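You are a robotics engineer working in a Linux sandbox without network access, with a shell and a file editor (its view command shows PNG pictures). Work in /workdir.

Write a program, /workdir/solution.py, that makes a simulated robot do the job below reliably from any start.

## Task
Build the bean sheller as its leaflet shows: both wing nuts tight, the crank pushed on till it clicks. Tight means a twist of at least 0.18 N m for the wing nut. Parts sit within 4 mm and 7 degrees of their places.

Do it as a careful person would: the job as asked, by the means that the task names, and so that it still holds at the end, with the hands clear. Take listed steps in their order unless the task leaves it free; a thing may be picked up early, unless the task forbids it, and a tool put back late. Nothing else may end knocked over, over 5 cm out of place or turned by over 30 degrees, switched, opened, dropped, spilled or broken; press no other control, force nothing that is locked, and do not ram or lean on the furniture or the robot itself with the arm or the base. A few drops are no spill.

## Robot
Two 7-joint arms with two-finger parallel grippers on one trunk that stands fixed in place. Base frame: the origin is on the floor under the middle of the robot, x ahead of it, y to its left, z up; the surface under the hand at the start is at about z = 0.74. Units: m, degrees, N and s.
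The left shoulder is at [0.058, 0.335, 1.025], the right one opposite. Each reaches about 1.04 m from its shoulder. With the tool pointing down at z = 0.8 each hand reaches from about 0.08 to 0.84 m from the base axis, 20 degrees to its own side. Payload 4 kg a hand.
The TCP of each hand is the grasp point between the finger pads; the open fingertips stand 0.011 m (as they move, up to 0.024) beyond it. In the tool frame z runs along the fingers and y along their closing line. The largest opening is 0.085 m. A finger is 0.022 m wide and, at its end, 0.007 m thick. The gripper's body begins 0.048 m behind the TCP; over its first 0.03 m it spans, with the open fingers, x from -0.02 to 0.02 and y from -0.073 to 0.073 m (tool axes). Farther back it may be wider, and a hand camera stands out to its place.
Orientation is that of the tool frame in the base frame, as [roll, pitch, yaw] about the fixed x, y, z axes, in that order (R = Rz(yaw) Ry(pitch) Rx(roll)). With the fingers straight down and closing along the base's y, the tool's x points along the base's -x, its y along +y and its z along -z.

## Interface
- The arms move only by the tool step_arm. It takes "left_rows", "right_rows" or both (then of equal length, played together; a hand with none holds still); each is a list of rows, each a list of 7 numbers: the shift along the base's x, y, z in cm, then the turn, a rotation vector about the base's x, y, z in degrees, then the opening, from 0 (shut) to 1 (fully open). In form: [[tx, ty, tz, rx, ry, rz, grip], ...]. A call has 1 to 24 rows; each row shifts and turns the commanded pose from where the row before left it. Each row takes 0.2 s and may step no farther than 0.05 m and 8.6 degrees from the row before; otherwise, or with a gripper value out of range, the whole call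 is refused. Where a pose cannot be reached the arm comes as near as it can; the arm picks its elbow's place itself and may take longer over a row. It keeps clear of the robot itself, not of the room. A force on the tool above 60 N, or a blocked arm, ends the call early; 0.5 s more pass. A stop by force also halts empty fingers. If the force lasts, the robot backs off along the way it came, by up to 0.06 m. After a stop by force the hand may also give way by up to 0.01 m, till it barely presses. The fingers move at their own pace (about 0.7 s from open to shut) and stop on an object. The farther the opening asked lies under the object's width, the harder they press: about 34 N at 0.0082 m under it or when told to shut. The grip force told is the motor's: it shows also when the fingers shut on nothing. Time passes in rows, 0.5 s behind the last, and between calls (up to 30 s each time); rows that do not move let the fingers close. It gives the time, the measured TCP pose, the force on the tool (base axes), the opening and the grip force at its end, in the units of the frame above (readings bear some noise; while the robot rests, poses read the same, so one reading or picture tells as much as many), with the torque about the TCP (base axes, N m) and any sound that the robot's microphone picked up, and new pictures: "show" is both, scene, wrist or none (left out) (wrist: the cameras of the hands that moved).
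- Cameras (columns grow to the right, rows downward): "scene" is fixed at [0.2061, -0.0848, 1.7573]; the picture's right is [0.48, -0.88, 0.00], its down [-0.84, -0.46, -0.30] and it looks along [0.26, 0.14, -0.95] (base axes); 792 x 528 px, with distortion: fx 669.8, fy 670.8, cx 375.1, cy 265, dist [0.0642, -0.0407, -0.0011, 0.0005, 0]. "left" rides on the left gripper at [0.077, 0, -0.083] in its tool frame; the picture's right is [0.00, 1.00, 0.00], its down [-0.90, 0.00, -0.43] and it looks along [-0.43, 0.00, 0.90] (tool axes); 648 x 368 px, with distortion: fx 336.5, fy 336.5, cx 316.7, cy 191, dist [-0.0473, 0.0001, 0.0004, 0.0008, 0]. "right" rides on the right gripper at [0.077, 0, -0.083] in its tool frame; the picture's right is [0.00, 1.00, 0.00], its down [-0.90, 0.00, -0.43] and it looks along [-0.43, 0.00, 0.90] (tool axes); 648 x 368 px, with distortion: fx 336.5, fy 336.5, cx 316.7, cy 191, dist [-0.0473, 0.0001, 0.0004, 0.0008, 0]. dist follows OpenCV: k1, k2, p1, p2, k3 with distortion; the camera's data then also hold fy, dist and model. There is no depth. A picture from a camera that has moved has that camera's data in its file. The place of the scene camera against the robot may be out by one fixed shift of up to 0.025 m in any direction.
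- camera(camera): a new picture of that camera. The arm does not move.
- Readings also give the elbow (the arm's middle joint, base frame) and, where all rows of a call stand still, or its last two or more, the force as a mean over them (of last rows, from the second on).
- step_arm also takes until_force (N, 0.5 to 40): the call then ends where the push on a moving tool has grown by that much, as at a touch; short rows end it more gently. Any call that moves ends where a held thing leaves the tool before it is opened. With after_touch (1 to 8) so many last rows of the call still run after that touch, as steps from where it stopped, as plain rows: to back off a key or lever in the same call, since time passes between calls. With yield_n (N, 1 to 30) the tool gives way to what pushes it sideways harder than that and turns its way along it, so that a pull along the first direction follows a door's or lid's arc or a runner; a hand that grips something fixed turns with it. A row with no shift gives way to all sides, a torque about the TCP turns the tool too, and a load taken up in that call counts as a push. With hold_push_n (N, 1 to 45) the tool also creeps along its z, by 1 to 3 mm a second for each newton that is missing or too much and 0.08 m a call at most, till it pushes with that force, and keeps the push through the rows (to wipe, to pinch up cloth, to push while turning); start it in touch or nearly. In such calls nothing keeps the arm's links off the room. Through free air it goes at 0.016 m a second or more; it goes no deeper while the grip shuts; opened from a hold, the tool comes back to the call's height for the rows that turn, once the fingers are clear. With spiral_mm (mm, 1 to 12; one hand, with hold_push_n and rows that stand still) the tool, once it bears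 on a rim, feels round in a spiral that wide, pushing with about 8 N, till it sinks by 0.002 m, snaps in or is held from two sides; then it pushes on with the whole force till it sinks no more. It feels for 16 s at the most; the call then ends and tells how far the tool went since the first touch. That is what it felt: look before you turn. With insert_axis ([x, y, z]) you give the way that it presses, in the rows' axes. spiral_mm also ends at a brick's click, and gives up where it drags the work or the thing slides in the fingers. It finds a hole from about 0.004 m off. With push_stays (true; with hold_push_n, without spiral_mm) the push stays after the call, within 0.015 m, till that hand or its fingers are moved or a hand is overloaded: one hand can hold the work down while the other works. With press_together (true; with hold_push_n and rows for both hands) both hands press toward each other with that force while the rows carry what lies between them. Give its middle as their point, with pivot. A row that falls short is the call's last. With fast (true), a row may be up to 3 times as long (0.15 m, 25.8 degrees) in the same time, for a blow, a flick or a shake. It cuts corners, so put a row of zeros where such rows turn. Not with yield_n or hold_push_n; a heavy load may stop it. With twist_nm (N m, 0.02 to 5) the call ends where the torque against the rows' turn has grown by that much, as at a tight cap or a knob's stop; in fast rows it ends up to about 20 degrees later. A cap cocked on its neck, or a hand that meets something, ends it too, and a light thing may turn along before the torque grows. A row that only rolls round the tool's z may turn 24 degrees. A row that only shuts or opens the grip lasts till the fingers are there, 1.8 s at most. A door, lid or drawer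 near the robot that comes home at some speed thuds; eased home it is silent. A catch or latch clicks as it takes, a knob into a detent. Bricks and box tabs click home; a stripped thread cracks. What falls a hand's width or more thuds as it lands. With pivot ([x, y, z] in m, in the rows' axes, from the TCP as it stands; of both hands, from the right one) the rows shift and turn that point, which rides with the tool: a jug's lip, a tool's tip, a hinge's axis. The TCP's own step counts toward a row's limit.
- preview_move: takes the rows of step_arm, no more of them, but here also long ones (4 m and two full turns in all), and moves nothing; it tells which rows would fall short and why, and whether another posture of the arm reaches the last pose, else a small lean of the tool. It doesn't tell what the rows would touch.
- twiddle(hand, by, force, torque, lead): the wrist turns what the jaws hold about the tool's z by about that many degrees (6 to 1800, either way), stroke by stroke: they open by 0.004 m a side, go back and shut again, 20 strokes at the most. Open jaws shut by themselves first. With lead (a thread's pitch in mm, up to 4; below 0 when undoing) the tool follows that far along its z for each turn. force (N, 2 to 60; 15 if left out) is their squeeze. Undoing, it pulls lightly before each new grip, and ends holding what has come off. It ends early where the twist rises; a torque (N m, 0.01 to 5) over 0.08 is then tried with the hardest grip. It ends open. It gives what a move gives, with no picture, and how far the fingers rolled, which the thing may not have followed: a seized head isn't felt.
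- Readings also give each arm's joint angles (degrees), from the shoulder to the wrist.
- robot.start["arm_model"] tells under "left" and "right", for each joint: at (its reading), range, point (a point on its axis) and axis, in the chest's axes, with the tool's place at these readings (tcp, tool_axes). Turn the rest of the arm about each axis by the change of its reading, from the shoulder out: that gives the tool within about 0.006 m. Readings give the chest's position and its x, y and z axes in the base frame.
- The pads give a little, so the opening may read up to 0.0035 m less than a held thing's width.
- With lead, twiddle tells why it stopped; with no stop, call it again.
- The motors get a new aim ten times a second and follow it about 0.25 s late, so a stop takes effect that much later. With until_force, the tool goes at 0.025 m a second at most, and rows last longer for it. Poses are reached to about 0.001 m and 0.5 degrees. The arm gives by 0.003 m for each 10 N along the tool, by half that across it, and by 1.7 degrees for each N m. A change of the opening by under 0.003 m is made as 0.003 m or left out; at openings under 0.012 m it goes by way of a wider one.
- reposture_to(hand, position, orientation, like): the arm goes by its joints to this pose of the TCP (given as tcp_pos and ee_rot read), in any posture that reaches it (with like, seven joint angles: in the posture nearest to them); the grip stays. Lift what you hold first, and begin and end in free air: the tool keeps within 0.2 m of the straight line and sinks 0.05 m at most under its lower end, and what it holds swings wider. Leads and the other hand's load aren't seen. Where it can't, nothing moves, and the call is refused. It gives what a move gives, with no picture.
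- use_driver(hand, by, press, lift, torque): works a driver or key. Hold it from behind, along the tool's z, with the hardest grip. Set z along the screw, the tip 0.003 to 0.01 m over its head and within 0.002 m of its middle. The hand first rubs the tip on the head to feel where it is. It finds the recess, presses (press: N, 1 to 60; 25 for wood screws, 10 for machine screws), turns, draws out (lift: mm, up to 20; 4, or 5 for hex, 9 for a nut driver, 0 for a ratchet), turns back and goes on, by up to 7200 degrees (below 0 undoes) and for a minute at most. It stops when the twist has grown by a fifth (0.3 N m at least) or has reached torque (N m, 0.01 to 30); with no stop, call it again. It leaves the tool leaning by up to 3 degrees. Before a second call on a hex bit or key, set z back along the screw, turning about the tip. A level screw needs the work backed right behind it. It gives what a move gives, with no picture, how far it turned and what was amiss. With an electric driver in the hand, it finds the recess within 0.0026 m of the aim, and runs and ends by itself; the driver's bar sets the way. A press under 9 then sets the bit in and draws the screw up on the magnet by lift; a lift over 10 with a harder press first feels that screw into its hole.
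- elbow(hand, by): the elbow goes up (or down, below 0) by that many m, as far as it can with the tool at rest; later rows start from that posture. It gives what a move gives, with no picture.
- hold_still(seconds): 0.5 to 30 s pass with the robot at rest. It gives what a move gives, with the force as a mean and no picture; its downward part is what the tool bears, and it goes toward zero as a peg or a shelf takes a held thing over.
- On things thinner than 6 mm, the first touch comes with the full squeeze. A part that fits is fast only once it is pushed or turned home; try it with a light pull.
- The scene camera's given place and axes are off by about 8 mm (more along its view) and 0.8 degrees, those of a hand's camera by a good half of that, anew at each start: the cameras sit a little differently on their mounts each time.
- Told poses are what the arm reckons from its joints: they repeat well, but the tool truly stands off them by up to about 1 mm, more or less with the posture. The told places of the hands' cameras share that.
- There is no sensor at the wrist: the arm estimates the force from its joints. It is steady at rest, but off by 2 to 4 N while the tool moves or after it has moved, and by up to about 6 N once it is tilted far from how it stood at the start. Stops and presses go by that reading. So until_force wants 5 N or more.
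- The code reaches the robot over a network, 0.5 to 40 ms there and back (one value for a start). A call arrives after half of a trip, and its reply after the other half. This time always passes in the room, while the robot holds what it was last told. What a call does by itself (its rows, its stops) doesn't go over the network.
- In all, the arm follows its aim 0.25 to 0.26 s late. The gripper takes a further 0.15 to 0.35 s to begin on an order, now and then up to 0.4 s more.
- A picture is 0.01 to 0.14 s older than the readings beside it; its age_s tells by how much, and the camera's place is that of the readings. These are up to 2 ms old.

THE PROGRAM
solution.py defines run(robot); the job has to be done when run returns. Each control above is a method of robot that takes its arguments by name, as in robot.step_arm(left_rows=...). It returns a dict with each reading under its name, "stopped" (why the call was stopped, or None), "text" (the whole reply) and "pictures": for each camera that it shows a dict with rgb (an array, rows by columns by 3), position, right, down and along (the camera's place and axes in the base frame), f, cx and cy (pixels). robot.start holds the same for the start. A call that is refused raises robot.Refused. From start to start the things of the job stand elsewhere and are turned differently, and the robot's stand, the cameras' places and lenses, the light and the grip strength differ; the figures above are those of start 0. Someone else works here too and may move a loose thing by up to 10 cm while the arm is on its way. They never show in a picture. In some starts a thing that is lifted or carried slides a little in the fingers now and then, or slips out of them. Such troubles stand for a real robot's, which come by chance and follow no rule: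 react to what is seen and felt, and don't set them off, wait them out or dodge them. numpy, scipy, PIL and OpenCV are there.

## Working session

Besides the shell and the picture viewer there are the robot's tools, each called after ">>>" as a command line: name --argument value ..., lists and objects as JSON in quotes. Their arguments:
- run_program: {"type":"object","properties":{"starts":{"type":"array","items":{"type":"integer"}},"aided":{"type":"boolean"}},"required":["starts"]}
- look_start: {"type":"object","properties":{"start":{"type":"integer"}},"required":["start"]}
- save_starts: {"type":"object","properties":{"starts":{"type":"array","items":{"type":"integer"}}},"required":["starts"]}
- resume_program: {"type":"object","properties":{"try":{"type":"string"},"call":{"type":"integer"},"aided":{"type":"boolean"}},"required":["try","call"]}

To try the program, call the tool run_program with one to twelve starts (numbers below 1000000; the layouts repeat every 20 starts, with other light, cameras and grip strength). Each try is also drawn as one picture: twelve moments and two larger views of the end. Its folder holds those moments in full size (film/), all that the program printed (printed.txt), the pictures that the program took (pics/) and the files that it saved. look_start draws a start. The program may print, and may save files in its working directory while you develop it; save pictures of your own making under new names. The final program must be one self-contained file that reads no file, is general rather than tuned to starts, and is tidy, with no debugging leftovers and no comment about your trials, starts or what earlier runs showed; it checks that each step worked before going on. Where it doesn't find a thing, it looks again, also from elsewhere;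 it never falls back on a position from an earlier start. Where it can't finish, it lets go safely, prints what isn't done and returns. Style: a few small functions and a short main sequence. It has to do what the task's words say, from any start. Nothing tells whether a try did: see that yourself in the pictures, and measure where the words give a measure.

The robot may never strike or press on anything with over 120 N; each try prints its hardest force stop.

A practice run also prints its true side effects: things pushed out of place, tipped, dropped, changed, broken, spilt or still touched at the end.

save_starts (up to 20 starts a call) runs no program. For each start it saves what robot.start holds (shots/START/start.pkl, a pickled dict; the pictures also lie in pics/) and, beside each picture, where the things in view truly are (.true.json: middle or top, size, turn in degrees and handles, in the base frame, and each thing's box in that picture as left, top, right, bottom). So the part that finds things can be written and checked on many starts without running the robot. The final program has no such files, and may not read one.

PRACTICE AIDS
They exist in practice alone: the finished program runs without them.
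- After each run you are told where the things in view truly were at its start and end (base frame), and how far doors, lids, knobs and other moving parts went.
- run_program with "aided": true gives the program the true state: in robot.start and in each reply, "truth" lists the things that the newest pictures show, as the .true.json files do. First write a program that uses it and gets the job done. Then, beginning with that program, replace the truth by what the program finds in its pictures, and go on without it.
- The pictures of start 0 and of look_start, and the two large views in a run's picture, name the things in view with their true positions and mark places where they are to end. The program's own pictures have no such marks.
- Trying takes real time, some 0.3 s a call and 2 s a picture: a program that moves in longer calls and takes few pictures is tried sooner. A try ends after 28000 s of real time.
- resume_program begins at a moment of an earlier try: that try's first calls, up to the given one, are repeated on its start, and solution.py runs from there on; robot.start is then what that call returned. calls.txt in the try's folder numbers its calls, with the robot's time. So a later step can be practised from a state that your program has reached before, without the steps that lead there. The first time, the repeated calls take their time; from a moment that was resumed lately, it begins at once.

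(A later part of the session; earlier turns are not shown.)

```bash
cd /workdir/dev; cat src/30_view.py src/35_find.py
```

```text
# ---------------------------------------------------------------- pictures and edge fitting

DIRECTIONS = np.array([(np.cos(a), np.sin(a)) for a in np.arange(8) * np.pi / 8], np.float32)


class View:
    """One picture of a hand camera, freed of lens distortion, with the poses of the camera and of the tool."""

    def __init__(self, picture, tool, mount, opening):
        self.tool, self.mount, self.fingers = tool, mount, fingers(round(opening))
        self.K = np.array([[picture["f"], 0, picture["cx"]], [0, picture.get("fy", picture["f"]), picture["cy"]], [0, 0, 1]])
        self.height, self.width = picture["rgb"].shape[:2]
        dist = np.array(picture.get("dist", np.zeros(5)), float)
        maps = cv2.initUndistortRectifyMap(self.K, dist, None, self.K, (self.width, self.height), cv2.CV_32FC1)
        self.rgb = cv2.remap(np.ascontiguousarray(picture["rgb"]), *maps, cv2.INTER_CUBIC, borderMode=cv2.BORDER_REPLICATE)

    @property
    def camera(self):
        return self.tool @ self.mount

    @property
    def blockers(self):
        return [(self.fingers, self.tool)]

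    @cached_property
    def contrast(self):
        """Brightness and two colour differences, on a scale where shade counts about as much as light."""
        r, g, b = cv2.split(np.sqrt(cv2.GaussianBlur(self.rgb.astype(np.float32), (0, 0), 0.6) + 8) * 20)
        colour = cv2.GaussianBlur(cv2.merge([(r - g) * 1.6, ((r + g) / 2 - b) * 1.4]), (0, 0), 0.5)
        return np.dstack([(r + g + b) / 3, colour])

    @cached_property
    def edge_maps(self):
        """For each of the directions, how much more than its surroundings each pixel looks like an edge across it."""
        gx, gy = (cv2.Sobel(self.contrast, cv2.CV_32F, *order, scale=1 / 8) for order in ((1, 0), (0, 1)))
        xx, xy, yy = (np.einsum("ijk,ijk->ij", a, b) for a, b in ((gx, gx), (gx, gy), (gy, gy)))
        total = xx + yy + 1e-6
        strength = total / (total + 3 + 4 * np.median(total))
        maps = [((xx * c * c + 2 * xy * c * s + yy * s * s) / total) ** 4 * strength for c, s in DIRECTIONS]
        return np.array([cv2.GaussianBlur(m, (0, 0), 0.8) - 0.6 * cv2.blur(m, (13, 13)) for m in maps])

    @cached_property
    def soft_edge_maps(self):
        return np.array([cv2.GaussianBlur(layer, (0, 0), 2) for layer in self.edge_maps])

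    @cached_property
    def tints(self):
        """How much each pixel has each tint, from -1 to 1, judged against the bare wood round it."""
        plain = self.outline([(BOARD, pose())]) > self.outline([(BASE, pose()), (EASEL, pose((150, -20, TABLE))), *self.blockers])
        r, g, b = cv2.split(np.log(cv2.GaussianBlur(self.rgb.astype(np.float32), (0, 0), 0.8) + 6))
        colour = cv2.merge([r - g, g - b, (r + g + b) / 3])
        small, plain = colour[2::4, 2::4], plain[2::4, 2::4]
        wood = np.median(small[plain], axis=0) if plain.sum() > 200 else np.float32([0.12, 0.15, 4.8])
        for _ in range(4):
            bare = plain & (np.abs(small - wood)[..., :2].sum(2) < 0.12)
            change = cv2.GaussianBlur(np.dstack([small - wood, np.ones_like(small[..., 0])]) * bare[..., None], (0, 0), 6)
            wood = wood + change[..., :3] / (change[..., 3:] + 0.1)
        red, yellow, light = cv2.split(colour - cv2.resize(wood, (self.width, self.height)))
        grey = np.minimum((-red - yellow - 0.14) / 0.08, (red + 0.38) / 0.08)
        tints = {"red": (red - 0.3) / 0.15, "green": (-red - 0.35) / 0.1, "yellow": (yellow - 0.17) / 0.1, "steel": grey,
                 "white": np.minimum(grey, light / 0.15), "black": np.minimum(grey, (-light - 0.1) / 0.15)}
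        return {name: np.clip(value, -1, 1) for name, value in tints.items()}

    def outline(self, solids):
        """A mask of the pixels that the solids cover."""
        mask = np.zeros((self.height, self.width), np.uint8)
        for shape, T in solids:
            ahead = apply(inv(self.camera) @ T, shape.corners)[:, 2] > 10
            pixels = np.clip(self.project(apply(T, shape.corners)) * 16, -2 ** 18, 2 ** 18).astype(np.int32)
            for corners, front in zip(np.split(pixels, shape.starts), np.split(ahead, shape.starts)):
                if front.any():
                    cv2.fillConvexPoly(mask, cv2.convexHull(corners[front]), 1, shift=4)
        return mask

    def gather(self, maps, layers, points, shifts):
        """The values of the maps' layers at the points: a row for each point and a column for each shift of it."""
        q, moves = apply(inv(self.camera), points).astype(np.float32), (shifts @ self.camera[:3, :3]).astype(np.float32)
        depth = np.maximum(q[:, 2:] + moves[:, 2], 1)
        u, v = ((q[:, k:k + 1] + moves[:, k]) / depth * float(self.K[k, k]) + float(self.K[k, 2]) for k in (0, 1))
        v = np.clip(v, 0, self.height - 1) + np.float32(layers * self.height).reshape(-1, 1)
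        return cv2.remap(maps.reshape(-1, self.width), u, v, cv2.INTER_LINEAR) if len(points) else u

    def project(self, points):
        q = apply(inv(self.camera), points)
        return q[..., :2] / np.maximum(q[..., 2:], 1) * np.diag(self.K)[:2] + self.K[:2, 2]

    def rays(self, pixels):
        flat = (np.asarray(pixels, float) - self.K[:2, 2]) / np.diag(self.K)[:2]
        return unit(np.insert(flat, 2, 1, axis=-1) @ self.camera[:3, :3].T)

    def on_level(self, pixels, z):
        eye, rays = self.camera[:3, 3], self.rays(pixels)
        return eye + rays * ((z - eye[2]) / np.minimum(rays[..., 2:], -1e-3))

    def covers(self, pixels, margin=4):
        return np.all((pixels > margin) & (pixels < (self.width - 1 - margin, self.height - 1 - margin)), axis=-1)

    def edge_points(self, shape, T, others=(), crude=False):
        """The points and tangents of the shape's edges that this view should show."""
        eye = self.camera[:3, 3]
        local_eye, rows = apply(inv(T), eye), shape.lines
        facing = np.einsum("nkj,nj->nk", rows[:, 6:12].reshape(-1, 2, 3), unit(local_eye - rows[:, :3]))
        rows = rows[np.where(rows[:, 12] > 0, facing[:, 0] * facing[:, 1] < 0, facing.max(1) > 0.05)]
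        rows = rows[self.covers(self.project(apply(T, rows[:, :3])))]
        rows = rows[~shape.hides(rows[:, :3], local_eye)]
        points, tangents = apply(T, rows[:, :3]), rows[:, 3:6] @ T[:3, :3].T
        for other, place in [] if crude else [*others, *self.blockers]:
            sight, centre = unit(points - eye), apply(place, other.centre) - eye
            near = np.flatnonzero(np.linalg.norm(np.cross(sight, centre), axis=1) < other.radius)
            hidden = near[other.hides(apply(inv(place), points[near]), apply(inv(place), eye))]
            points, tangents = np.delete(points, hidden, 0), np.delete(tangents, hidden, 0)
        return points, tangents

    def shows(self, shape, T, others):
        """Whether most of the shape would be in plain sight at T."""
        whole = self.covers(self.project(apply(T, shape.corners))).all()
        return whole and len(self.edge_points(shape, T, others)[0]) > 0.7 * len(self.edge_points(shape, T, crude=True)[0])

    def across(self, points, tangents):
        """Pixels, edge normals in the picture, and the gradients of the pixel offset along these by the points."""
        pixels = self.project(points)
        along = unit(self.project(points + 0.1 * tangents) - pixels)
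        normals = np.c_[-along[:, 1], along[:, 0]]
        q = apply(inv(self.camera), points)
        scaled = normals * np.diag(self.K)[:2] / q[:, 2:]
        return pixels, normals, np.c_[scaled, -np.sum(scaled * q[:, :2], 1) / q[:, 2]] @ self.camera[:3, :3].T

    def shift_scores(self, points, tangents, reach):
        """How well these edges lie on the picture's, for each shift in the picture by up to so many pixels."""
        pixels, normals, _ = self.across(points, tangents)
        padded, total = np.pad(self.edge_maps, ((0, 0), (reach, reach), (reach, reach))), np.zeros((2 * reach + 1,) * 2)
        for (x, y), direction in zip(np.round(pixels).astype(int), np.abs(normals @ DIRECTIONS.T).argmax(1)):
            total += padded[direction, y:y + 2 * reach + 1, x:x + 2 * reach + 1]
        return total

    def find_edges(self, pixels, normals, reach):
        """How far along each normal the best edge lies (pixels), and its strength from 0 to 1."""
        steps = np.arange(-reach - 1, reach + 1.01, 0.5)
        grid = (pixels[:, None] + normals[:, None] * steps[:, None]).astype(np.float32)
        side = np.c_[normals[:, 1], -normals[:, 0]][:, None].astype(np.float32)
        profile = sum(cv2.remap(self.contrast, grid + side * s, None, cv2.INTER_LINEAR, borderMode=cv2.BORDER_REPLICATE)
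                      for s in (-1, 0, 1)) / 3
        slope = np.linalg.norm(profile[:, 2:] - profile[:, :-2], axis=2)
        before, here, after = slope[:, :-2], slope[:, 1:-1], slope[:, 2:]
        strength = here ** 2 / (here ** 2 + 6 ** 2) * ((here >= before) & (here >= after))
        i = np.arange(len(pixels)), np.argmax(strength * np.exp(-0.5 * (steps[2:-2] / (0.7 * reach)) ** 2), axis=1)
        bend = np.minimum(before[i] - 2 * here[i] + after[i], -1e-6)
        return steps[2:-2][i[1]] + np.clip(0.25 * (before[i] - after[i]) / bend, -0.25, 0.25), strength[i]


def edge_terms(view, points, tangents, reach):
    """Points, gradients, pixel offsets and robust weights of the edges found near the given ones."""
    if not len(points):
        return points, points, np.zeros(0), np.zeros(0)
    pixels, normals, gradients = view.across(points, tangents)
    offsets, strength = view.find_edges(pixels, normals, reach)
    return points, gradients, offsets, strength / (1 + (offsets / (0.4 * reach)) ** 2) ** 2


def twist_rows(points, gradients, origin):
    return np.c_[gradients, np.cross(points - origin, gradients)]


def spread(mm, degrees):
    """The stiffness of a prior with these standard deviations (one, or one for each axis)."""
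    return 1 / np.r_[np.broadcast_to(mm, 3), np.radians(np.broadcast_to(degrees, 3))] ** 2


def fit(shape, T, views, others=(), reaches=(6, 6, 4, 4, 3, 2, 2, 2), prior=spread(30, 60), pivot=np.zeros(3)):
    """The pose near T at which the shape's edges lie on those in the views, and the share of them that do."""
    anchor = T = T @ pose(pivot)
    for k, reach in enumerate(reaches):
        if k % 2 == 0:
            seen, seen_at = [view.edge_points(shape, T @ pose(-pivot), others) for view in views], T
        moved = T @ inv(seen_at)
        terms = [edge_terms(view, apply(moved, p), t @ moved[:3, :3].T, reach) for view, (p, t) in zip(views, seen)]
        points, gradients, offsets, weights = map(np.concatenate, zip(*terms))
        J = twist_rows(points, gradients, T[:3, 3])
        JW = J.T * weights * 0.5
        T = twisted(T, np.linalg.solve(JW @ J + np.diag(prior), JW @ offsets + prior * offset(T, anchor)))
    return T @ pose(-pivot), weights.sum() / (len(weights) + 10)


def support(shape, T, views, others=(), shifts=None):
    """How clearly the views show the shape's edges at T; or, more loosely, at each shift of T."""
    total, count = 0, 12
    for view in views:
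        points, tangents = view.edge_points(shape, T, others)
        directions = np.abs(view.across(points, tangents)[1] @ DIRECTIONS.T).argmax(1)
        maps, moves = (view.edge_maps, np.zeros((1, 3))) if shifts is None else (view.soft_edge_maps, shifts)
        total, count = total + view.gather(maps, directions, points, moves).sum(0), count + len(points)
    return (total[0] if shifts is None else total) / count


def locate(shape, trials, shifts, views, others, prior, pivot=np.zeros(3), doubt=0.012):
    """The best fit from the trial poses and their shifts, with its support.

    The first trial is the expected pose; each mm from it counts against a fit by doubt.
    """
    scores = np.array([support(shape, T, views, others, shifts) for T in trials]) - doubt / 3 * np.linalg.norm(shifts, axis=1)
    starts = [trials[0], *(shifted(trials[k], shifts[scores[k].argmax()]) for k in np.argsort(-scores.max(1))[:3])]
    fits = [fit(shape, T, views, others, (5, 4, 3, 3, 2, 2), prior, pivot)[0] for T in starts]
    supports = np.array([support(shape, T, views, others) for T in fits])
    best = np.argmax(supports - [doubt * np.linalg.norm(apply(T - trials[0], shape.corners), axis=1).mean() for T in fits])
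    return fits[best], supports[best]


def shift_terms(views, shape, poses, reach):
    """Like edge_terms for each view, but from the one shift in the picture that suits all these views best."""
    edges = [view.edge_points(shape, T) for view, T in zip(views, poses)]
    scores = sum(view.shift_scores(*seen, reach) for view, seen in zip(views, edges))
    shift = np.array(np.unravel_index(scores.argmax(), scores.shape))[::-1] - reach
    across = [view.across(*seen) for view, seen in zip(views, edges)]
    return [(points, gradients, normals @ shift, np.full(len(points), 0.3)) for (points, _), (_, normals, gradients) in zip(edges, across)]


def calibrate(T, views, reaches=(40, 12, 8, 6, 5, 4, 4, 3, 3, 3, 2, 2, 2, 2)):
    """Fits the base, near T, together with the mount of the camera that took the views; corrects that mount in place."""
    mount, anchor, nominal = views[0].mount, T, views[0].mount.copy()
    stiffness = np.r_[spread((30, 30, 5), (0.05, 0.05, 5)), spread(5, 0.6)]
    for reach in reaches:
        if reach > 6:
            base = [shift_terms([view], BASE, [T], reach)[0] for view in views]
            tips = [shift_terms(views, pad, [view.tool for view in views], reach) for pad in OPEN_PADS]
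        else:
            base = [edge_terms(view, *view.edge_points(BASE, T), reach) for view in views]
            tips = [[edge_terms(view, *view.edge_points(pad, view.tool), reach) for view in views] for pad in OPEN_PADS]
        H, g = np.diag(stiffness), stiffness * np.r_[offset(T, anchor), offset(mount, nominal)]
        for terms in [base, *tips]:
            for view, (points, gradients, offsets, weights) in zip(views, terms):
                by_camera = twist_rows(points, gradients, view.camera[:3, 3]) @ np.kron(np.eye(2), view.tool[:3, :3])
                J = np.c_[twist_rows(points, gradients, T[:3, 3]) * (terms is base), -by_camera]
                JW = J.T * weights * (0.2 if terms is base else 0.4 / len(views))
                H, g = H + JW @ J, g + JW @ offsets
        step = np.linalg.solve(H, g)
        T, mount[:] = twisted(T, step[:6]), twisted(mount, step[6:])
    return T, np.concatenate([weights for *_, weights in base]).mean()


# ---------------------------------------------------------------- finding parts

def grid(*spans):
    return np.stack(np.meshgrid(*spans, indexing="ij"), -1).reshape(-1, len(spans))


def smooth(image, sigma):
    for _ in range(2):
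        image = cv2.blur(image, (1 + 2 * round(1.2 * sigma),) * 2)
    return image


def mat_depth(points):
    """How far inside the mat's rim the points lie, along x and along y."""
    return np.minimum(points[..., :2] - (MAT_X[0], MAT_Y[0]), (MAT_X[1], MAT_Y[1]) - points[..., :2])


def upright(up):
    """The least turn that takes this direction to the vertical."""
    return turn(np.cross(up, Z) + 1e-9 * X, np.degrees(np.arccos(np.clip(up[2], -1, 1))))


def resting(kind, R, point, level):
    """The pose with the middle of the tinted pieces over the point and the lowest corner on the level."""
    return pose(np.r_[(point - R @ kind.patch.centre)[:2], level - (kind.shape.corners @ R[2]).min()], R)


def resting_poses(kind, point):
    """Each way that the part may lie near the point: flat (with its levels) or leaning on the mat's rim."""
    depth, reach = mat_depth(point), min(kind.shape.radius, 30)
    levels = [TABLE] * int(depth.min() < reach) + sorted({MAT, MAT + kind.perch}) * int(depth.min() > -reach)
    levels += [0] * int(BASE.distance(np.r_[point[:2], -1][None])[0] < 0)
    rim = np.eye(3)[depth.argmin()] * np.sign(point[depth.argmin()])
    leans = [turn(np.cross(Z, rim), np.degrees(np.arctan(9 / kind.shape.radius)))] * int(abs(depth.min()) < 0.8 * kind.shape.radius)
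    for up in kind.rests:
        period = 360 / sum(T[:3, :3] @ up @ up > 0.99 for T in kind.alike)
        for yaw in np.linspace(0, period, round(period / np.clip(280 / kind.shape.radius, 5, 15)), endpoint=False):
            R = turn(Z, yaw) @ upright(up)
            yield resting(kind, R, point, 0), levels, False
            yield from ((resting(kind, lean @ R, point, 0), [TABLE + 1], True) for lean in leans)


FLAT, LEANING, ANYHOW = spread((10, 10, 0.5), (0.7, 0.7, 20)), spread((10, 10, 3), (8, 8, 20)), spread(10, 15)


class Search:
    """Looks for one kind of part in some views, leaving out what known things cover."""

    def __init__(self, kind, views, known):
        self.kind, self.views, self.known, self.maps = kind, views, known, {}
        self.free = [1 - cv2.dilate(view.outline(known + view.blockers), np.ones((3, 3), np.uint8)) for view in views]
        for free in self.free:
            free[[0, -1]] = 0
        self.tint = [view.tints[kind.tint] * free for view, free in zip(views, self.free)]

    def edges(self, k, sigma):
        if (k, sigma) not in self.maps:
            layers = np.array([smooth(layer, sigma) for layer in self.views[k].edge_maps])
            self.maps[k, sigma] = (layers * (1 + sigma / 2) - 0.08) * self.free[k]
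        return self.maps[k, sigma]

    def seeds(self, middle, reach):
        """Points within reach of the middle that have the part's tint in all views, the likeliest first."""
        kind, size = self.kind, np.prod(self.kind.patch.high - self.kind.patch.low) ** (1 / 3)
        heights = {round(apply(resting(kind, upright(up), X, level), kind.patch.centre)[2] / 10) * 10
                   for up in kind.rests for level in (TABLE, MAT + kind.perch)}
        cells = grid(*(np.arange(-r, r + 1, 5.0) + m for m, r in zip(middle, reach)), sorted(heights))
        votes, seen = np.zeros(len(cells)), np.full(len(cells), 0.7)
        for view, tint, free in zip(self.views, self.tint, self.free):
            pixels = view.project(cells)
            inside = view.covers(pixels)
            x, y = pixels[inside].astype(int).T
            blur = 0.25 * size * view.K[0, 0] / (view.camera[2, 3] + 40)
            free = np.float32(free * view.outline([(BOARD, pose())]))
            tinted = np.maximum(tint, 0)
            core, halo, weight, edgy = (smooth(image, blur * k)[y, x]
                                        for image, k in ((tinted * free, 1), (tinted, 3), (free, 1), (view.edge_maps.max(0), 2)))
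            votes[inside] += np.sqrt(np.maximum(core - 0.8 * halo, 0) * np.clip(edgy / 0.1, 0, 1))
            seen[inside] += weight * 0.8 + 0.2
        votes /= seen
        while votes.max() > 0.2:
            seed = peak = cells[votes.argmax()]
            for _ in range(3):
                near = np.linalg.norm(cells - seed, axis=1) < kind.patch.radius
                seed = np.average(cells[near], axis=0, weights=votes[near] ** 4)
            votes[np.linalg.norm((cells - peak)[:, :2], axis=1) < 0.7 * size + 8] = 0
            yield seed

    def best_views(self, point, count=4):
        """The indices of the views that show the point most freely and closely."""
        near = point + grid((-1, 0, 1), (-1, 0, 1), (0,)) * 0.6 * self.kind.patch.radius
        worth = [view.gather(np.float32(free), np.zeros(9), near, np.zeros((1, 3))).mean() ** 2 / np.linalg.norm(view.camera[:3, 3] - point)
                 for view, free in zip(self.views, self.free)]
        return [k for k in np.argsort(worth)[::-1][:count] if worth[k] > 0.15 * max(worth)]

    def evidence(self, T, chosen, shifts=np.zeros((1, 3)), most=400, blur=0):
        """For each shift of T, the sums of the edges' and the tint's evidence; and the most that either could be."""
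        sums, full, centre = np.zeros((2, len(shifts))), np.full(2, 1e-6), apply(T, self.kind.patch.centre)
        for k in chosen:
            view = self.views[k]
            scale = view.K[0, 0] / np.linalg.norm(view.camera[:3, 3] - centre)
            points, tangents = view.edge_points(self.kind.shape, T, crude=True)
            step = 1 + len(points) // most
            directions = np.abs(view.across(points[::step], tangents[::step])[1] @ DIRECTIONS.T).argmax(1)
            sums[0] += view.gather(self.edges(k, round(blur * 336 / (view.camera[2, 3] + 40))), directions, points[::step], shifts).sum(0) * step * self.kind.shape.spacing * scale
            stride = max(2, round(scale * self.kind.patch.radius / (0.4 * np.sqrt(most))))
            inside = view.on_level(np.argwhere(view.outline([(self.kind.patch, T)])[::stride, ::stride])[:, ::-1] * stride, centre[2])
            sums[1] += view.gather(self.tint[k], np.zeros(len(inside)), inside, shifts).sum(0) * stride ** 2 / scale / 16
            full += len(points) * self.kind.shape.spacing * scale, len(inside) * stride ** 2 / scale / 16
        return sums, full

    def place(self, seed, reach=None):
        """The pose near the seed that suits the views best, its score, and how well edges and tint agree with it."""
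        kind, chosen = self.kind, self.best_views(seed)
        span = np.arange(-1, 1.01, 1 / 7) * (reach or np.clip(0.5 * kind.shape.radius, 10, 24))
        trials = []
        for T, levels, leaning in resting_poses(kind, seed):
            shifts = grid(levels, span, span)[:, ::-1]
            scores = self.evidence(T, chosen[:3], shifts, 120, 0.3 * (span[1] - span[0]))[0].sum(0)
            trials += [(row.max(), shifted(T, moves[row.argmax()]), leaning)
                       for row, moves in zip(np.split(scores, len(levels)), np.split(shifts, len(levels)))]
        results = [self.settle(T, chosen, LEANING if leaning else FLAT) for _, T, leaning in sorted(trials, key=lambda trial: -trial[0])[:8]]
        best = max(results, key=lambda result: result[0])
        return max(best, self.settle(best[1], chosen, ANYHOW), key=lambda result: result[0])

    def settle(self, T, chosen, prior):
        T = fit(self.kind.shape, T, [self.views[k] for k in chosen], self.known, (6, 4, 3, 3, 2, 2), prior)[0]
        sums, full = self.evidence(T, chosen)
        return sums.sum() * (1 if prior is FLAT else 0.95), T, sums[:, 0] / full


def find_leaflet(views):
    """The leaflet's pose and the share of its edges that the views bear out."""
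    search, fits = Search(LEAFLET, views, [(BASE, pose())]), []
    trials = [pose((170, 20, TABLE), turn(Z, yaw)) for yaw in range(-14, 15, 2)]
    shifts = grid(np.arange(-120, 121, 4), np.arange(-51, 52, 3), [0])[:, (1, 0, 2)]
    scores = np.array([search.evidence(T, range(len(views)), shifts, 150, 1.5)[0].T @ (1, 0.2) for T in trials])
    for _ in range(8):
        k, i = np.unravel_index(scores.argmax(), scores.shape)
        fits.append(fit(SHEET, shifted(trials[k], shifts[i]), views, prior=spread((10, 10, 0.3), (0.1, 1, 5))))
        scores[:, np.abs(shifts[:, 1] - shifts[i, 1]) < 9] = -np.inf
    return max(fits, key=lambda result: result[1])
```

```bash
cd /workdir/dev; cat src/40_kin.py src/50_arm.py
```

```text
# ---------------------------------------------------------------- arm kinematics

SWINGS = np.arange(-84, 85, 6)


def spin(axis, angles):
    """Rotation matrices about the axis 1 (y) or 2 (z) for an array of angles in radians."""
    i, j = (2, 0) if axis == 1 else (0, 1)
    R = np.zeros(np.shape(angles) + (3, 3))
    R[..., axis, axis], R[..., i, i], R[..., j, j] = 1, np.cos(angles), np.cos(angles)
    R[..., j, i], R[..., i, j] = np.sin(angles), -np.sin(angles)
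    return R


class Chain:
    """An arm with a ball shoulder, an elbow and a ball wrist, taken from the robot's own description.

    frame is the pose of the robot's base on the bench, as this arm reckons it.
    """

    def __init__(self, model, chest):
        T, points, axes = pose(np.array(chest) * 1000), [], []
        for angle, point, axis in zip(model["at"], np.array(model["point"]) * 1000, model["axis"]):
            points.append(apply(T, point))
            axes.append(T[:3, :3] @ axis)
            T = T @ pose(point - turn(axis, -angle) @ point, turn(axis, -angle))
        self.points, self.axes = np.array(points), np.round(axes)
        self.home = T @ pose(np.array(model["tcp"]) * 1000, Rotation.from_matrix(np.array(model["tool_axes"]).T).as_matrix())
        self.limits, self.signs = np.array(model["range"]), self.axes.sum(1)
        self.shoulder = np.r_[points[0][:2], points[1][2]]
        self.upper, self.fore, self.hand = np.diff([points[1][2], points[3][2], points[5][2], self.home[2, 3]])
        self.frame = pose(-np.array(FIRST_GUESS))

    def forward(self, joints):
        """The tool's pose, and a point on each joint's axis with that axis."""
        T, points, axes = self.frame, [], []
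        for angle, point, axis in zip(joints, self.points, self.axes):
            points.append(apply(T, point))
            axes.append(T[:3, :3] @ axis)
            R = turn(axis, angle)
            T = T @ pose(point - R @ point, R)
        return T @ self.home, np.array(points), np.array(axes)

    def follow(self, joints, target, steps=4):
        """The joint angles at the target, reached with the least joint motion."""
        for k in range(steps + 2):
            T, points, axes = self.forward(joints)
            J = np.r_[np.cross(axes, T[:3, 3] - points).T / 1000, axes.T]
            twist = offset(T, target) * np.repeat([0.001, 1], 3) / max(1, steps - k)
            joints = joints + np.degrees(J.T @ np.linalg.solve(J @ J.T + 1e-5 * np.eye(6), twist))
        return joints

    def postures(self, T):
        """Rough joint angles and elbow places that bring the tool to T, for a fixed fan of elbow swings; None out of reach."""
        T = inv(self.frame) @ T
        span = T[:3, 3] - self.hand * T[:3, 2] - self.shoulder
        length = np.linalg.norm(span)
        along = (length ** 2 + self.upper ** 2 - self.fore ** 2) / (2 * length)
        if abs(along) >= self.upper:
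            return None
        side = unit(np.cross(Z, span))
        swing = np.radians(SWINGS)[:, None]
        upper = unit(span) * along + np.sqrt(self.upper ** 2 - along ** 2) * (np.cos(swing) * np.cross(unit(span), side) + np.sin(swing) * side)

        def aim(v):
            return np.arctan2(v[:, 1], v[:, 0]), np.arccos(np.clip(unit(v)[:, 2], -1, 1))

        a1, a2 = aim(upper)
        R = spin(2, a1) @ spin(1, a2)
        a3, a4 = aim(np.einsum("nji,nj->ni", R, span - upper))
        R = (R @ spin(2, a3) @ spin(1, a4)).transpose(0, 2, 1) @ T[:3, :3] @ self.home[:3, :3].T
        a5, a6 = aim(R[:, :, 2])
        q = np.degrees([a1, a2, a3, a4, a5, a6, np.arctan2(R[:, 2, 1], -R[:, 2, 0])]).T
        q = np.r_[q, q * (1, -1, 1, 1, 1, 1, 1) + (180, 0, 180, 0, 0, 0, 0)]
        q = np.r_[q, q * (1, 1, 1, 1, 1, -1, 1) + (0, 0, 0, 0, 180, 0, 180)]
        return (q * self.signs + 180) % 360 - 180, apply(self.frame, self.shoulder + np.tile(upper, (4, 1)))

    def slack(self, joints):
        """How far the joint nearest to an end of its range is from it."""
        return np.minimum(joints - self.limits[:, 0], self.limits[:, 1] - joints).min(-1)


# ---------------------------------------------------------------- moving an arm

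class Snag(Exception):
    """A step did not work."""


def hand_at(T, opening):
    return [(fingers(round(opening)), T), (HAND, T)]


def links(shoulder, elbows, wrist, tool):
    """Points along the upper arm, the forearm and the wrist, for each elbow place."""
    t = np.linspace(0, 1, 6)[1:, None, None]
    return np.concatenate([shoulder + t * (elbows - shoulder), elbows + t * (wrist - elbows),
                           wrist + t[:2] * (tool - wrist) + 0 * elbows])


class Arm:
    """One arm with its hand and camera. While it has a load, hold is that part's pose in the tool's frame."""

    def __init__(self, bench, name):
        self.bench, self.robot, self.name = bench, bench.robot, name
        self.side = 1 if name == "left" else -1
        self.chain = Chain(bench.robot.start["arm_model"][name], bench.robot.start["chest position"])
        self.mount, self.opening, self.load, self.hold = CAMERA.copy(), WIDEST, None, None

    def read(self, what):
        return np.array(self.bench.reading[f"{self.name}_{what}"])

    @property
    def tool(self):
        return self.chain.frame @ pose(self.read("tcp_pos") * 1000, Rotation.from_euler("xyz", self.read("ee_rot"), degrees=True).as_matrix())

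    @property
    def joints(self):
        return self.read("joint angles")

    @property
    def width(self):
        return float(self.read("gripper_width")) * 1000

    @property
    def force(self):
        return self.chain.frame[:3, :3] @ self.read("ft_force")

    @property
    def twist(self):
        """The torque against a turn about the tool's axis, in N m."""
        return -self.tool[:3, 2] @ self.chain.frame[:3, :3] @ self.read("wrist_torque")

    @property
    def carried(self):
        return self.tool @ self.hold

    @property
    def pinching(self):
        return self.width > self.opening + 1.7

    @property
    def other(self):
        return next(arm for arm in self.bench.arms if arm is not self)

    @property
    def home(self):
        return self.chain.frame @ pose((330, self.side * 370, 1080), turn(Z, -self.side * 20) @ DOWN)

    def body(self, T):
        """The hand, with what it holds, at the tool pose T."""
        return hand_at(T, self.width) + ([(self.load.kind.shape, T @ self.hold)] if self.load else [])

    def look(self):
        return View(self.robot.camera(camera=self.name)["pictures"][self.name], self.tool, self.mount, self.width)

    def play(self, twists, **options):
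        """Plays a row for each twist; tells why it was stopped, if it was."""
        to_base = self.chain.frame[:3, :3].T
        rows = [np.r_[to_base @ twist[:3] / 10, np.degrees(to_base @ twist[3:]), self.opening / WIDEST].tolist() for twist in twists]
        for first in range(0, len(rows), 24):
            self.bench.reading = self.robot.step_arm(**{f"{self.name}_rows": rows[first:first + 24]}, **options)
            if self.load and not self.pinching:
                raise Snag(f"the {self.load.kind.name} has left the fingers")
            if self.bench.reading["stopped"]:
                return self.bench.reading["stopped"]
        return None

    def step(self, target, mm=40, degrees=8, **options):
        """Goes straight to the target by at most so much a row; tells why it was stopped, if it was."""
        distance, angle = apart(self.tool, target)
        count = int(np.ceil(max(distance / mm, angle / degrees, 1)))
        return self.play([offset(self.tool, target) / count] * count + [np.zeros(6)], **options)

    def roll(self, degrees, rate, sink=0, **options):
        """Turns the tool about its own axis by at most rate degrees a row; tells why it was stopped, if it was."""
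        count, axis = int(np.ceil(abs(degrees) / rate)), self.tool[:3, 2]
        return self.play([np.r_[axis * sink, axis * np.radians(degrees)] / count] * count + [np.zeros(6)], **options)

    def carry(self, goal, mm, **options):
        return self.step(goal @ inv(self.hold), mm, **options)

    def move(self, target, mm=30, **options):
        for _ in range(3):
            if stopped := self.step(target, mm, **options):
                raise Snag(stopped)
            if apart(self.tool, target)[0] < 4:
                return
        raise Snag(f"the {self.name} hand fell short")

    def relax(self):
        """Gives way to whatever presses on the tool."""
        for _ in range(3):
            if np.linalg.norm(self.force) > 7:
                self.play([np.r_[self.force * 0.15, 0, 0, 0], np.zeros(6)])

    def settle(self, target):
        """Takes up what the joints' play has left of the way to the target."""
        for _ in range(4):
            if np.any(np.array(apart(self.tool, target)) > (0.2, 0.15)):
                self.move(target)

    def grip(self, opening):
        self.opening = float(np.clip(opening, 0, WIDEST))
        self.play([np.zeros(6)])

    def reposture(self, target, joints, splits=3):
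        T = inv(self.chain.frame) @ target
        try:
            self.bench.reading = self.robot.reposture_to(hand=self.name, position=(T[:3, 3] / 1000).tolist(), like=joints.tolist(),
                                                         orientation=Rotation.from_matrix(T[:3, :3]).as_euler("xyz", degrees=True).tolist())
        except self.robot.Refused as refusal:
            if not splits:
                raise Snag(str(refusal)) from None
            halfway = (self.joints + joints) / 2
            self.reposture(self.chain.forward(halfway)[0], halfway, splits - 1)
            return self.reposture(target, joints, splits - 1)
        if self.bench.reading["stopped"]:
            raise Snag(self.bench.reading["stopped"])

    def link_room(self, elbows, T):
        """The gap between the arm's links and the room or the other arm at its home, for each elbow place."""
        points = links(apply(self.chain.frame, self.chain.shoulder), elbows, backed(T, self.chain.hand)[:3, 3], T[:3, 3])
        other = np.array([backed(self.other.home, by)[:3, 3] for by in range(0, 401, 80)])
        gaps = [np.linalg.norm(points[:, :, None] - other, axis=3).min(2) - 70]
        gaps += [shape.distance(apply(inv(place), points.reshape(-1, 3))).reshape(points.shape[:2]) for shape, place in self.bench.large()]
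        return np.min(gaps, axis=(0, 1)) - 65

    def reach(self, poses):
        """The cost of the best posture that serves for all these poses, and its joint angles at the first of them."""
        cost, first = np.tile((SWINGS / 50) ** 2, 4), None
        for T in poses:
            if (fan := self.chain.postures(T)) is None:
                return np.inf, None
            q, elbows = fan
            first = q if first is None else first
            margins = np.c_[(self.chain.slack(q) - 5) / 20, (q[:, 3] - 16) / 25, (np.abs(q[:, 5]) - 8) / 20, self.link_room(elbows, T) / 40]
            cost = cost + (4 * np.maximum(0, 1 - margins) ** 2).sum(1) / len(poses)
            cost[(margins.min(1) < 0) | (np.abs(q - first).max(1) > 120)] = np.inf
        cost = cost + np.abs(first - self.joints) @ (1, 1, 1, 1, 2, 2, 0.5) / 400
        return cost.min(), first[np.argmin(cost)] if np.isfinite(cost.min()) else None

    def clear_swing(self, start, end, solids, gap):
        """Whether the hand and the links stay clear while the joints turn evenly from start to end."""
        for joints in np.linspace(start, end, 3 + int(np.abs(end - start).max() / 3))[1:-1]:
            T, points, _ = self.chain.forward(joints)
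            if clearance(self.body(T), solids, gap) < gap or self.link_room(points[3:4], T)[0] < -10:
                return False
        return True

    def raised(self, T, joints, solids):
        """Poses above T that are well clear of the solids, with their heights and joint angles; drawn in where out of reach."""
        start = T
        for height in (0, 25, 50, 80, 115, 155, 200, 250):
            T = shifted(T, Z * (start[2, 3] + height - T[2, 3]))
            span = backed(T, self.chain.hand)[:3, 3] - apply(self.chain.frame, self.chain.shoulder)
            T = shifted(T, -unit(span * (1, 1, 0)) * max(0, np.linalg.norm(span) - 0.987 * (self.chain.upper + self.chain.fore)) * (height > 25))
            joints = self.chain.follow(joints, T)
            if self.chain.slack(joints) < 2 or apart(self.chain.forward(joints)[0], T)[0] > 1:
                return
            if height and clearance(hand_at(T, self.width), solids, 0.1) < -1.5:
                return
            if clearance(self.body(T), solids, 14) >= 14:
                yield height, T, joints

    def route(self, target, joints):
        """The lowest clear way to the target: up, across by the joints, down; above all loose parts if it can be."""
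        solids = self.bench.solids()
        ways = sorted(itertools.product(self.raised(self.tool, self.joints, solids), self.raised(target, joints, solids)),
                      key=lambda way: way[0][0] + way[1][0] + max(way[0][0], way[1][0]))
        for obstacles in (self.bench.halos() + solids, solids):
            for (_, up, q0), (_, over, q1) in ways:
                if self.clear_swing(q0, q1, obstacles, 13):
                    return up, over, q1
        return None

    def travel(self, target, joints=None):
        joints = self.reach([target])[1] if joints is None else joints
        if joints is None or not (way := self.route(target, joints)):
            raise Snag(f"no clear way for the {self.name} hand")
        up, over, joints = way
        if apart(target, self.home)[0] > 1:
            self.other.park()
        if apart(self.tool, up)[0] > 1:
            self.move(up)
        self.reposture(over, joints)
        if apart(self.tool, target)[0] > 3:
            self.move(target)

    def look_at(self, point, distance, yaw=0, lean=0):
        """A view of the point from about that distance and side, or as near to that as the arm can get."""
        changes = itertools.product((0, 40, -40, 90), (0, 20, -20, 45, -45), (0, -12, 12, -25))
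        for further, swung, leant in sorted(changes, key=lambda c: abs(c[0]) / 2 + abs(c[1]) + 1.5 * abs(c[2])):
            R = turn(Z, yaw + swung) @ turn(Y, lean + leant) @ DOWN
            T = pose(point - R @ (CAMERA[:3, 3] + (distance + further) * unit(np.array([-0.33, 0, 0.94]))), R)
            cost, joints = self.reach([T])
            if cost < 7 and clearance(self.body(T), self.bench.solids(), 15) >= 15 and self.route(T, joints):
                self.travel(T, joints)
                return self.look()
        raise Snag(f"the {self.name} hand cannot get a view")

    def park(self):
        if apart(self.tool, self.home)[0] > 8:
            self.travel(self.home)
```

```bash
cd /workdir/dev; cat src/60_bench.py src/70_plan.py
```

```text
# ---------------------------------------------------------------- keeping track of the bench

BASE_VIEWS = [((10, 10, 40), 290, -20, 20), ((10, 10, 40), 290, -75, -12), ((10, 10, 40), 290, 35, -12)]
SIDE_VIEWS = [((-110, 290, 0), 330, 0, 15), ((110, 300, 0), 330, 0, 5), ((-150, 60, 0), 330, -30, 10),
              ((0, 300, 0), 330, 50, -5), ((110, 280, 0), 300, -40, -5)]
SEEN = 0.11


class Part:
    """A part, its pose, whether that has been seen from close by, and the seat that it has been put in, if any."""

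    def __init__(self, kind, T):
        self.kind, self.T, self.studied, self.seat = kind, T, False, None

    @property
    def centre(self):
        return apply(self.T, self.kind.shape.centre)


def levelled(kind, T):
    """T, with a round part rolled about its axis till its X axis is level, or square to the mat if it stands upright."""
    if kind.round_about is None:
        return T
    axis = T[:3, :3] @ kind.round_about
    level = unit(np.cross(axis, Z if abs(axis[2]) < 0.97 else Y))
    return pose(T[:3, 3], np.c_[level, np.cross(level, axis), axis] @ [X, np.cross(X, kind.round_about), kind.round_about])


class Bench:
    """What is known of the things on the table."""

    def __init__(self, robot):
        self.robot, self.reading = robot, robot.start
        self.arms = [Arm(self, "left"), Arm(self, "right")]
        self.leaflet, self.parts = pose((135, 20, TABLE)), []

    def loose(self, kind=None):
        held = [arm.load for arm in self.arms]
        return [part for part in self.parts if not part.seat and part not in held and kind in (None, part.kind)]

    def missing(self):
        return list((Counter(KIT) - Counter(part.kind for part in self.parts)).elements())

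    def large(self):
        return [(ROOM, pose()), (BOARD, pose()), (EASEL, self.leaflet)]

    def things(self, but=None):
        skip = [but, *(arm.load for arm in self.arms)]
        return [(part.kind.shape, part.T) for part in self.parts if part not in skip]

    def fixtures(self, but=None):
        """The base and the parts in their seats."""
        return [(BASE, pose()), *((part.kind.shape, part.T) for part in self.parts if part.seat and part is not but)]

    def solids(self, but=None):
        return [(BASE, pose()), *self.things(but), *self.large(), (STANDS, pose())]

    def halos(self):
        """The room that loose parts may take up if someone has moved them."""
        tops = [(part.centre[:2], apply(part.T, part.kind.shape.corners)[:, 2].max()) for part in self.loose()]
        return [(HALO, pose((*at, top))) for at, top in tops] + [(UNSEEN, pose())] * bool(self.missing())

    def views(self, arm, spots):
        """The views of these spots on the arm's side that it can get."""
        views = []
        for (x, y, z), distance, yaw, lean in spots:
            with suppress(Snag):
                views.append(arm.look_at(np.array([x, y * arm.side, z]), distance, yaw * arm.side, lean))
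        return views

    def find_base(self):
        """Moves both arms' idea of the bench roughly onto the largest green patch."""
        for spot in ((0, 0, 0), (-60, 120, 0), (-60, -120, 0)):
            view = self.arms[0].look_at(np.array(spot), 400, 0, 10)
            r, g, b = cv2.split(view.rgb.astype(float))
            green = cv2.morphologyEx(np.uint8((g > 1.25 * r) & (g > b)), cv2.MORPH_OPEN, np.ones((3, 3)))
            count, labels, stats, _ = cv2.connectedComponentsWithStats(green)
            if count > 1:
                points = view.on_level(np.argwhere(labels == 1 + stats[1:, 4].argmax())[:, ::-1], 0)
                low, high = np.percentile(points, (1, 99), axis=0)
                if np.all(high[:2] - low[:2] > 130):
                    for arm in self.arms:
                        arm.chain.frame = shifted(arm.chain.frame, (BASE.centre - (low + high) / 2) * (1, 1, 0))
                    return
        raise Snag("the sheller's base is not in sight")

    def align(self, arm):
        """Ties the arm and its camera exactly to the base; gives the views that it took."""
        for spots in (BASE_VIEWS, [(point, distance - 40, yaw + 15, lean) for point, distance, yaw, lean in BASE_VIEWS]):
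            arm.mount[:] = CAMERA
            if len(views := self.views(arm, spots)) > 1:
                T, share = calibrate(pose(), views)
                note("align", arm.name, T[:3, 3], share)  # dev
                if share > 0.3:
                    arm.chain.frame = inv(T) @ arm.chain.frame
                    for view in views:
                        view.tool = inv(T) @ view.tool
                    return views
        raise Snag(f"the {arm.name} camera cannot make out the base")

    def survey(self):
        """Finds the base, the leaflet and the parts."""
        for arm in self.arms:
            arm.grip(WIDEST)
        self.find_base()
        views = [view for arm in self.arms for view in self.align(arm) + self.views(arm, SIDE_VIEWS)]
        leaflet, share = find_leaflet(views)
        note("leaflet", leaflet[:3, 3], share)  # dev
        self.leaflet = leaflet if share > 0.3 else self.leaflet
        self.search(views)

    def search(self, views, on_base=False):
        """Looks for the missing parts in the views."""
        for kind in self.missing():
            search = Search(kind, views, [(EASEL, self.leaflet), *self.things(), *[(BASE, pose())] * (not on_base)])
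            results = []
            for seed in itertools.islice(search.seeds((30, 0), (280, 540)), 8):
                results.append(search.place(seed))
                if np.all(results[-1][2] > (0.17, 0.2)):
                    break
            if results := [result for result in results if result[2][0] > SEEN]:
                self.parts.append(Part(kind, levelled(kind, max(results, key=lambda result: result[0])[1])))
                note("found", kind.name, show(self.parts[-1].T), max(results, key=lambda result: result[0])[2])  # dev

    def check(self, part, T, views, prior):
        """The part's pose near T as the views show it, and how well its edges agree."""
        search = Search(part.kind, views, self.things(part))
        if not (chosen := search.best_views(apply(T, part.kind.patch.centre))):
            return T, 0
        _, T, (edges, _) = search.settle(T, chosen, prior)
        return T, edges

    def study(self, part):
        """Makes sure, from close by, how the part lies; tells whether it is still there."""
        (x, y, z), size = part.centre, part.kind.shape.radius
        spots = [((x, abs(y), z), 150 + 1.5 * size, yaw, -10) for yaw in (-50, 40)]
        if views := self.views(self.arms[int(y < 0)], spots):
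            search, centre = Search(part.kind, views, self.things(part)), apply(part.T, part.kind.patch.centre)
            known, rival = search.settle(part.T, range(len(views)), FLAT), search.place(centre, 8)
            _, T, (edges, _) = rival if rival[0] > 1.04 * known[0] else known
            note("studied", part.kind.name, known[0], known[2], rival[0], rival[2], show(T @ inv(part.T))[3:], wrong(part, T))  # dev
            if edges < SEEN:
                return False
            part.T = levelled(part.kind, T)
        part.studied = True
        return True

    def candidates(self, kind):
        """The loose parts of this kind, seen from close by; only one that has come to lie on the base, if there is such."""
        for _ in range(4):
            gone = [part for part in self.loose(kind) if not part.studied and not self.study(part)]
            if not gone and (parts := self.loose(kind)):
                return [part for part in parts if BASE.distance(np.r_[part.centre[:2], -1][None])[0] < 0] or parts
            self.parts = [part for part in self.parts if part not in gone]
            self.look_around(gone[0].centre if gone else np.zeros(3))
        raise Snag(f"the {kind.name} cannot be found")

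    def review(self, views):
        """Forgets the loose parts that the views no longer show in their places, and looks for all that are missing."""
        for part in self.loose():
            showing = [view for view in views if view.shows(part.kind.shape, part.T, self.things(part))]
            if showing and self.check(part, part.T, showing, FLAT)[1] < SEEN:
                note("gone", part.kind.name)  # dev
                self.parts.remove(part)
        self.search(views)

    def look_around(self, point):
        """Brings the loose parts up to date near the point, and everywhere if some are still missing then."""
        near = self.arms[int(point[1] < 0)]
        x, y = np.clip(point[0], -170, 150), abs(point[1])
        rounds = [[(near, [((x, y, 0), 300, yaw, lean) for yaw, lean in ((0, 10), (-50, -5), (50, -5))])],
                  [(arm, BASE_VIEWS + SIDE_VIEWS) for arm in (near, near.other)]]
        for looks in rounds:
            for arm in self.arms:
                arm.grip(WIDEST)
            views = [view for arm, spots in looks for view in self.views(arm, spots)]
            self.review(views)
            self.search(views, on_base=True)
            if not self.missing():
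                return


# ---------------------------------------------------------------- planning how to move a part

BITES = {(0, 14): 0, (0, 9): 0.7, (0, 5.5): 2, (0, 3): 4, (4.5, 4): 3.5, (-4.5, 4): 3.5, (5.5, 9): 3, (-5.5, 9): 3}
SPARES = {16: 0, 9: 1.5, 5: 3.5}
HOVER = 70
LIFT = np.outer((0, 15, 40), Z)
Move = namedtuple("Move", "cost arm part start end seat")


class Seat:
    """A part's place in the sheller.

    way: where the part has to pass, measured from its place; it begins to engage at the last of these.
    mate: the earlier seat whose part guides it in.   turns: the ways round that it may go in.
    nudges: the sideways shifts that it is eased through on its way home, so that it catches on nothing.
    push: the force that it may take to get it in, in N.
    """

    def __init__(self, kind, point, way, mate=None, turns=None, nudges=(), push=6):
        self.kind, self.T, self.mate, self.part = kind, pose(point), mate, None
        self.way, self.turns, self.nudges = np.array(way, float).reshape(-1, 3), turns or kind.alike, nudges
        self.out, self.push = unit(self.way[-1]), push


@cache
def grasps(kind):
    """The cost, the width and the tool's pose in the part's frame, for each way to hold the part."""
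    found = []
    for (point, axis, width, cost), sign, angle, (aside, bite) in itertools.product(kind.grips, BOTH, range(0, 360, 15), BITES):
        y, z = sign * axis, turn(axis, angle) @ np.roll(axis, 1)
        found.append((cost + BITES[aside, bite], width, pose(point, np.c_[np.cross(y, z), y, z]) @ pose((aside, 0, bite - tip_reach(width)))))
    return found


def lean_cost(T, weight):
    lean, roll = np.degrees(np.arccos(np.clip(-T[2, 2], -1, 1))), np.degrees(np.arcsin(abs(T[2, 1])))
    return weight * ((lean / 15) ** 1.5 + roll / 10) if lean < 66 else np.inf


class Site:
    """A pose at which the hand might take up or put down a part, with a first cost; way holds the shifts that it passes."""

    def __init__(self, cost, kind, part, grasp, width, solids, way):
        self.cost, self.kind, self.part, self.tool, self.width, self.solids, self.way = cost, kind, part, part @ grasp, width, solids, way

    @cached_property
    def room(self):
        """The cost of the hand's nearness to other things as it comes, shuts or opens and leaves; and the opening for that."""
        shut, options = 4, [(np.inf, self.width)]
        for by in self.way:
            shut = clearance(hand_at(shifted(self.tool, by), self.width), self.solids, shut) if shut > 0.9 else 0
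        for spare, cost in SPARES.items() if shut > 0.9 else ():
            gap, opening = shut, min(self.width + spare, WIDEST)
            for by in (0, 12, 30, HOVER):
                gap = clearance(hand_at(backed(self.tool, by), opening), [(self.kind.shape, self.part), *self.solids], gap)
            options.append((cost + 4 - gap if gap > 0.9 else np.inf, opening))
            if gap == shut:
                break
        return min(options)

    @property
    def opening(self):
        return self.room[1]

    def reach(self, arm):
        return arm.reach([backed(self.tool, HOVER), self.tool, shifted(self.tool, self.way[-1])])


def best_site(arm, sites, bound):
    """The whole cost of the best of the sites for this arm, and that site; None unless it costs less than the bound."""
    best = None
    for site in sites:
        if site.cost < bound and (cost := site.cost + site.room[0]) < bound and (cost := cost + site.reach(arm)[0]) < bound:
            best, bound = (cost, site), cost - 0.3
    return best


def sites(kind, options, grasp, width, solids, way, weight):
    """The sites for those of the options (cost, part's pose) at which the hand does not lean too far, the cheapest first."""
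    costed = [(cost + lean_cost(P @ grasp, weight), P) for cost, P in options]
    return sorted((Site(cost, kind, P, grasp, width, solids, way) for cost, P in costed if np.isfinite(cost)), key=lambda site: site.cost)


def best_move(bench, parts, goals, seat=None, bound=40):
    """The best way to bring one of the parts to one of the goals (cost, pose), or None."""
    kind, best, candidates, solids = parts[0].kind, None, [], {part: bench.solids(part) for part in parts}
    way, weight = (LIFT, 0.5) if seat is None else (np.r_[LIFT[:2], seat.way[::-1]], 1)
    for cost, width, grasp in grasps(kind):
        starts = {part: sites(kind, [(0, part.T @ A) for A in kind.alike], grasp, width, solids[part], LIFT, 0.5) for part in parts}
        if any(starts.values()) and (ends := sites(kind, goals, grasp, width, solids[parts[0]], way, weight)):
            candidates += [(cost, part, starts[part], ends) for part in parts if starts[part]]
    for (cost, part, starts, ends), arm in itertools.product(sorted(candidates, key=lambda c: c[0] + c[2][0].cost + c[3][0].cost), bench.arms):
        fewer, more = (starts, ends) if seat is None else (ends, starts)
        first = best_site(arm, fewer, bound - cost - more[0].cost)
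        if second := first and best_site(arm, more, bound - cost - first[0]):
            start, end = (first[1], second[1]) if seat is None else (second[1], first[1])
            best = Move(cost + first[0] + second[0], arm, part, start, end, seat)
            bound = best.cost - 0.3
    return best


def seat_goals(seat):
    """The poses at which a part may be let go into the seat, with their costs."""
    return [(0.15 * height, shifted(seat.T @ A, Z * height)) for height in range(seat.kind.fall, -1, -3) for A in seat.turns]


def spot_goals(bench, part, ups):
    """Poses on free spots of the mat, with one of these directions of the part up."""
    spots, others = grid(np.arange(-160, 81, 30), np.arange(-330, 331, 30), [MAT + 4]), [(BASE, pose()), (STANDS, pose()), *bench.things(part)]
    gaps = np.min([shape.distance(apply(inv(T), spots * (1, 1, 0) + Z * z)) for shape, T in others for z in (MAT + 4, 15, 50)], axis=0)
    room = gaps - np.linalg.norm((part.kind.shape.high - part.kind.shape.low)[:2]) / 2
    costs, goals = np.where(room > 12, np.maximum(0, 55 - room) / 12 + np.abs(spots[:, 1]) / 150, np.inf), []
    while len(goals) < 32 * len(ups) and np.isfinite(cost := costs.min()):
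        spot = spots[costs.argmin()]
        goals += [(cost, resting(part.kind, turn(Z, yaw) @ upright(up), spot, MAT)) for up in ups for yaw in range(0, 360, 45)]
        costs[np.linalg.norm(spots - spot, axis=1) < 80] = np.inf
    return goals


def next_move(bench, seat, parts):
    """The move that takes one of the parts to the seat, or else one that sets it down so that it is easier to take."""
    if move := best_move(bench, parts, seat_goals(seat), seat, 22):
        return move
    for ups in ([Z], [up for up in seat.kind.rests if abs(up[2]) < 0.1]):
        moves = [move for part in parts if ups and (move := best_move(bench, [part], spot_goals(bench, part, ups)))]
        if moves:
            return min(moves, key=lambda move: move.cost)
    raise Snag(f"there is no way to take the {seat.kind.name}")


def seats():
    """The seats in the leaflet's order."""
    frames = [Seat(FRAME, (0, y, 0), Z * STUD_TOP) for y in (62, -62)]
    brass, white, black = ([Seat(kind, frame.T[:3, 3] + Z * z, Z * (118 - z), frame, nudges=np.outer((2.2, 1), unit(frame.T[:3, 3])))
                            for frame in frames] for kind, z in ((BRASS, 40), (WHITE, 56), (BLACK, 87)))
    lower, upper = (Seat(kind, Z * z, [Z * (125 - z), Z * 7], nudges=np.outer((2.5, -2.5, 0), Y))
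                    for kind, z in ((BLACK_ROLLER, 56), (WHITE_ROLLER, 87)))
    across = [pose(R=turn(Z, 90 * s)) @ flip for s in BOTH for flip in BUFFER.flips]
    return [*frames, *brass, lower, *white, upper, *black,
            *(Seat(BUFFER, below.T[:3, 3] + Z * 13, [Z * 20, Z * 11], below, across, push=13) for below in black),
            Seat(PAN, (66, 0, 0), Z * 6, nudges=1.8 * np.array([X + Y, Y - X, -X - Y, X - Y, 0 * X])), Seat(CHUTE, (-51.9, 0, 0), Z * 17.5),
            Seat(PLATE, Z * 118, Z * 21.5), *(Seat(NUT, (*at, THREAD_TOP), Z * 7, turns=[pose(R=turn(Z, a)) for a in range(0, 360, 45)]) for at in STUDS),
            Seat(GUARD, (0, 103.9, 0), [(0, 40, 19), Z * 19, Z * 11.5]),
            Seat(CRANK, (0, -86, 87), -Y * 14, upper, half_turns((Y, (0, 0, 0))))]
```

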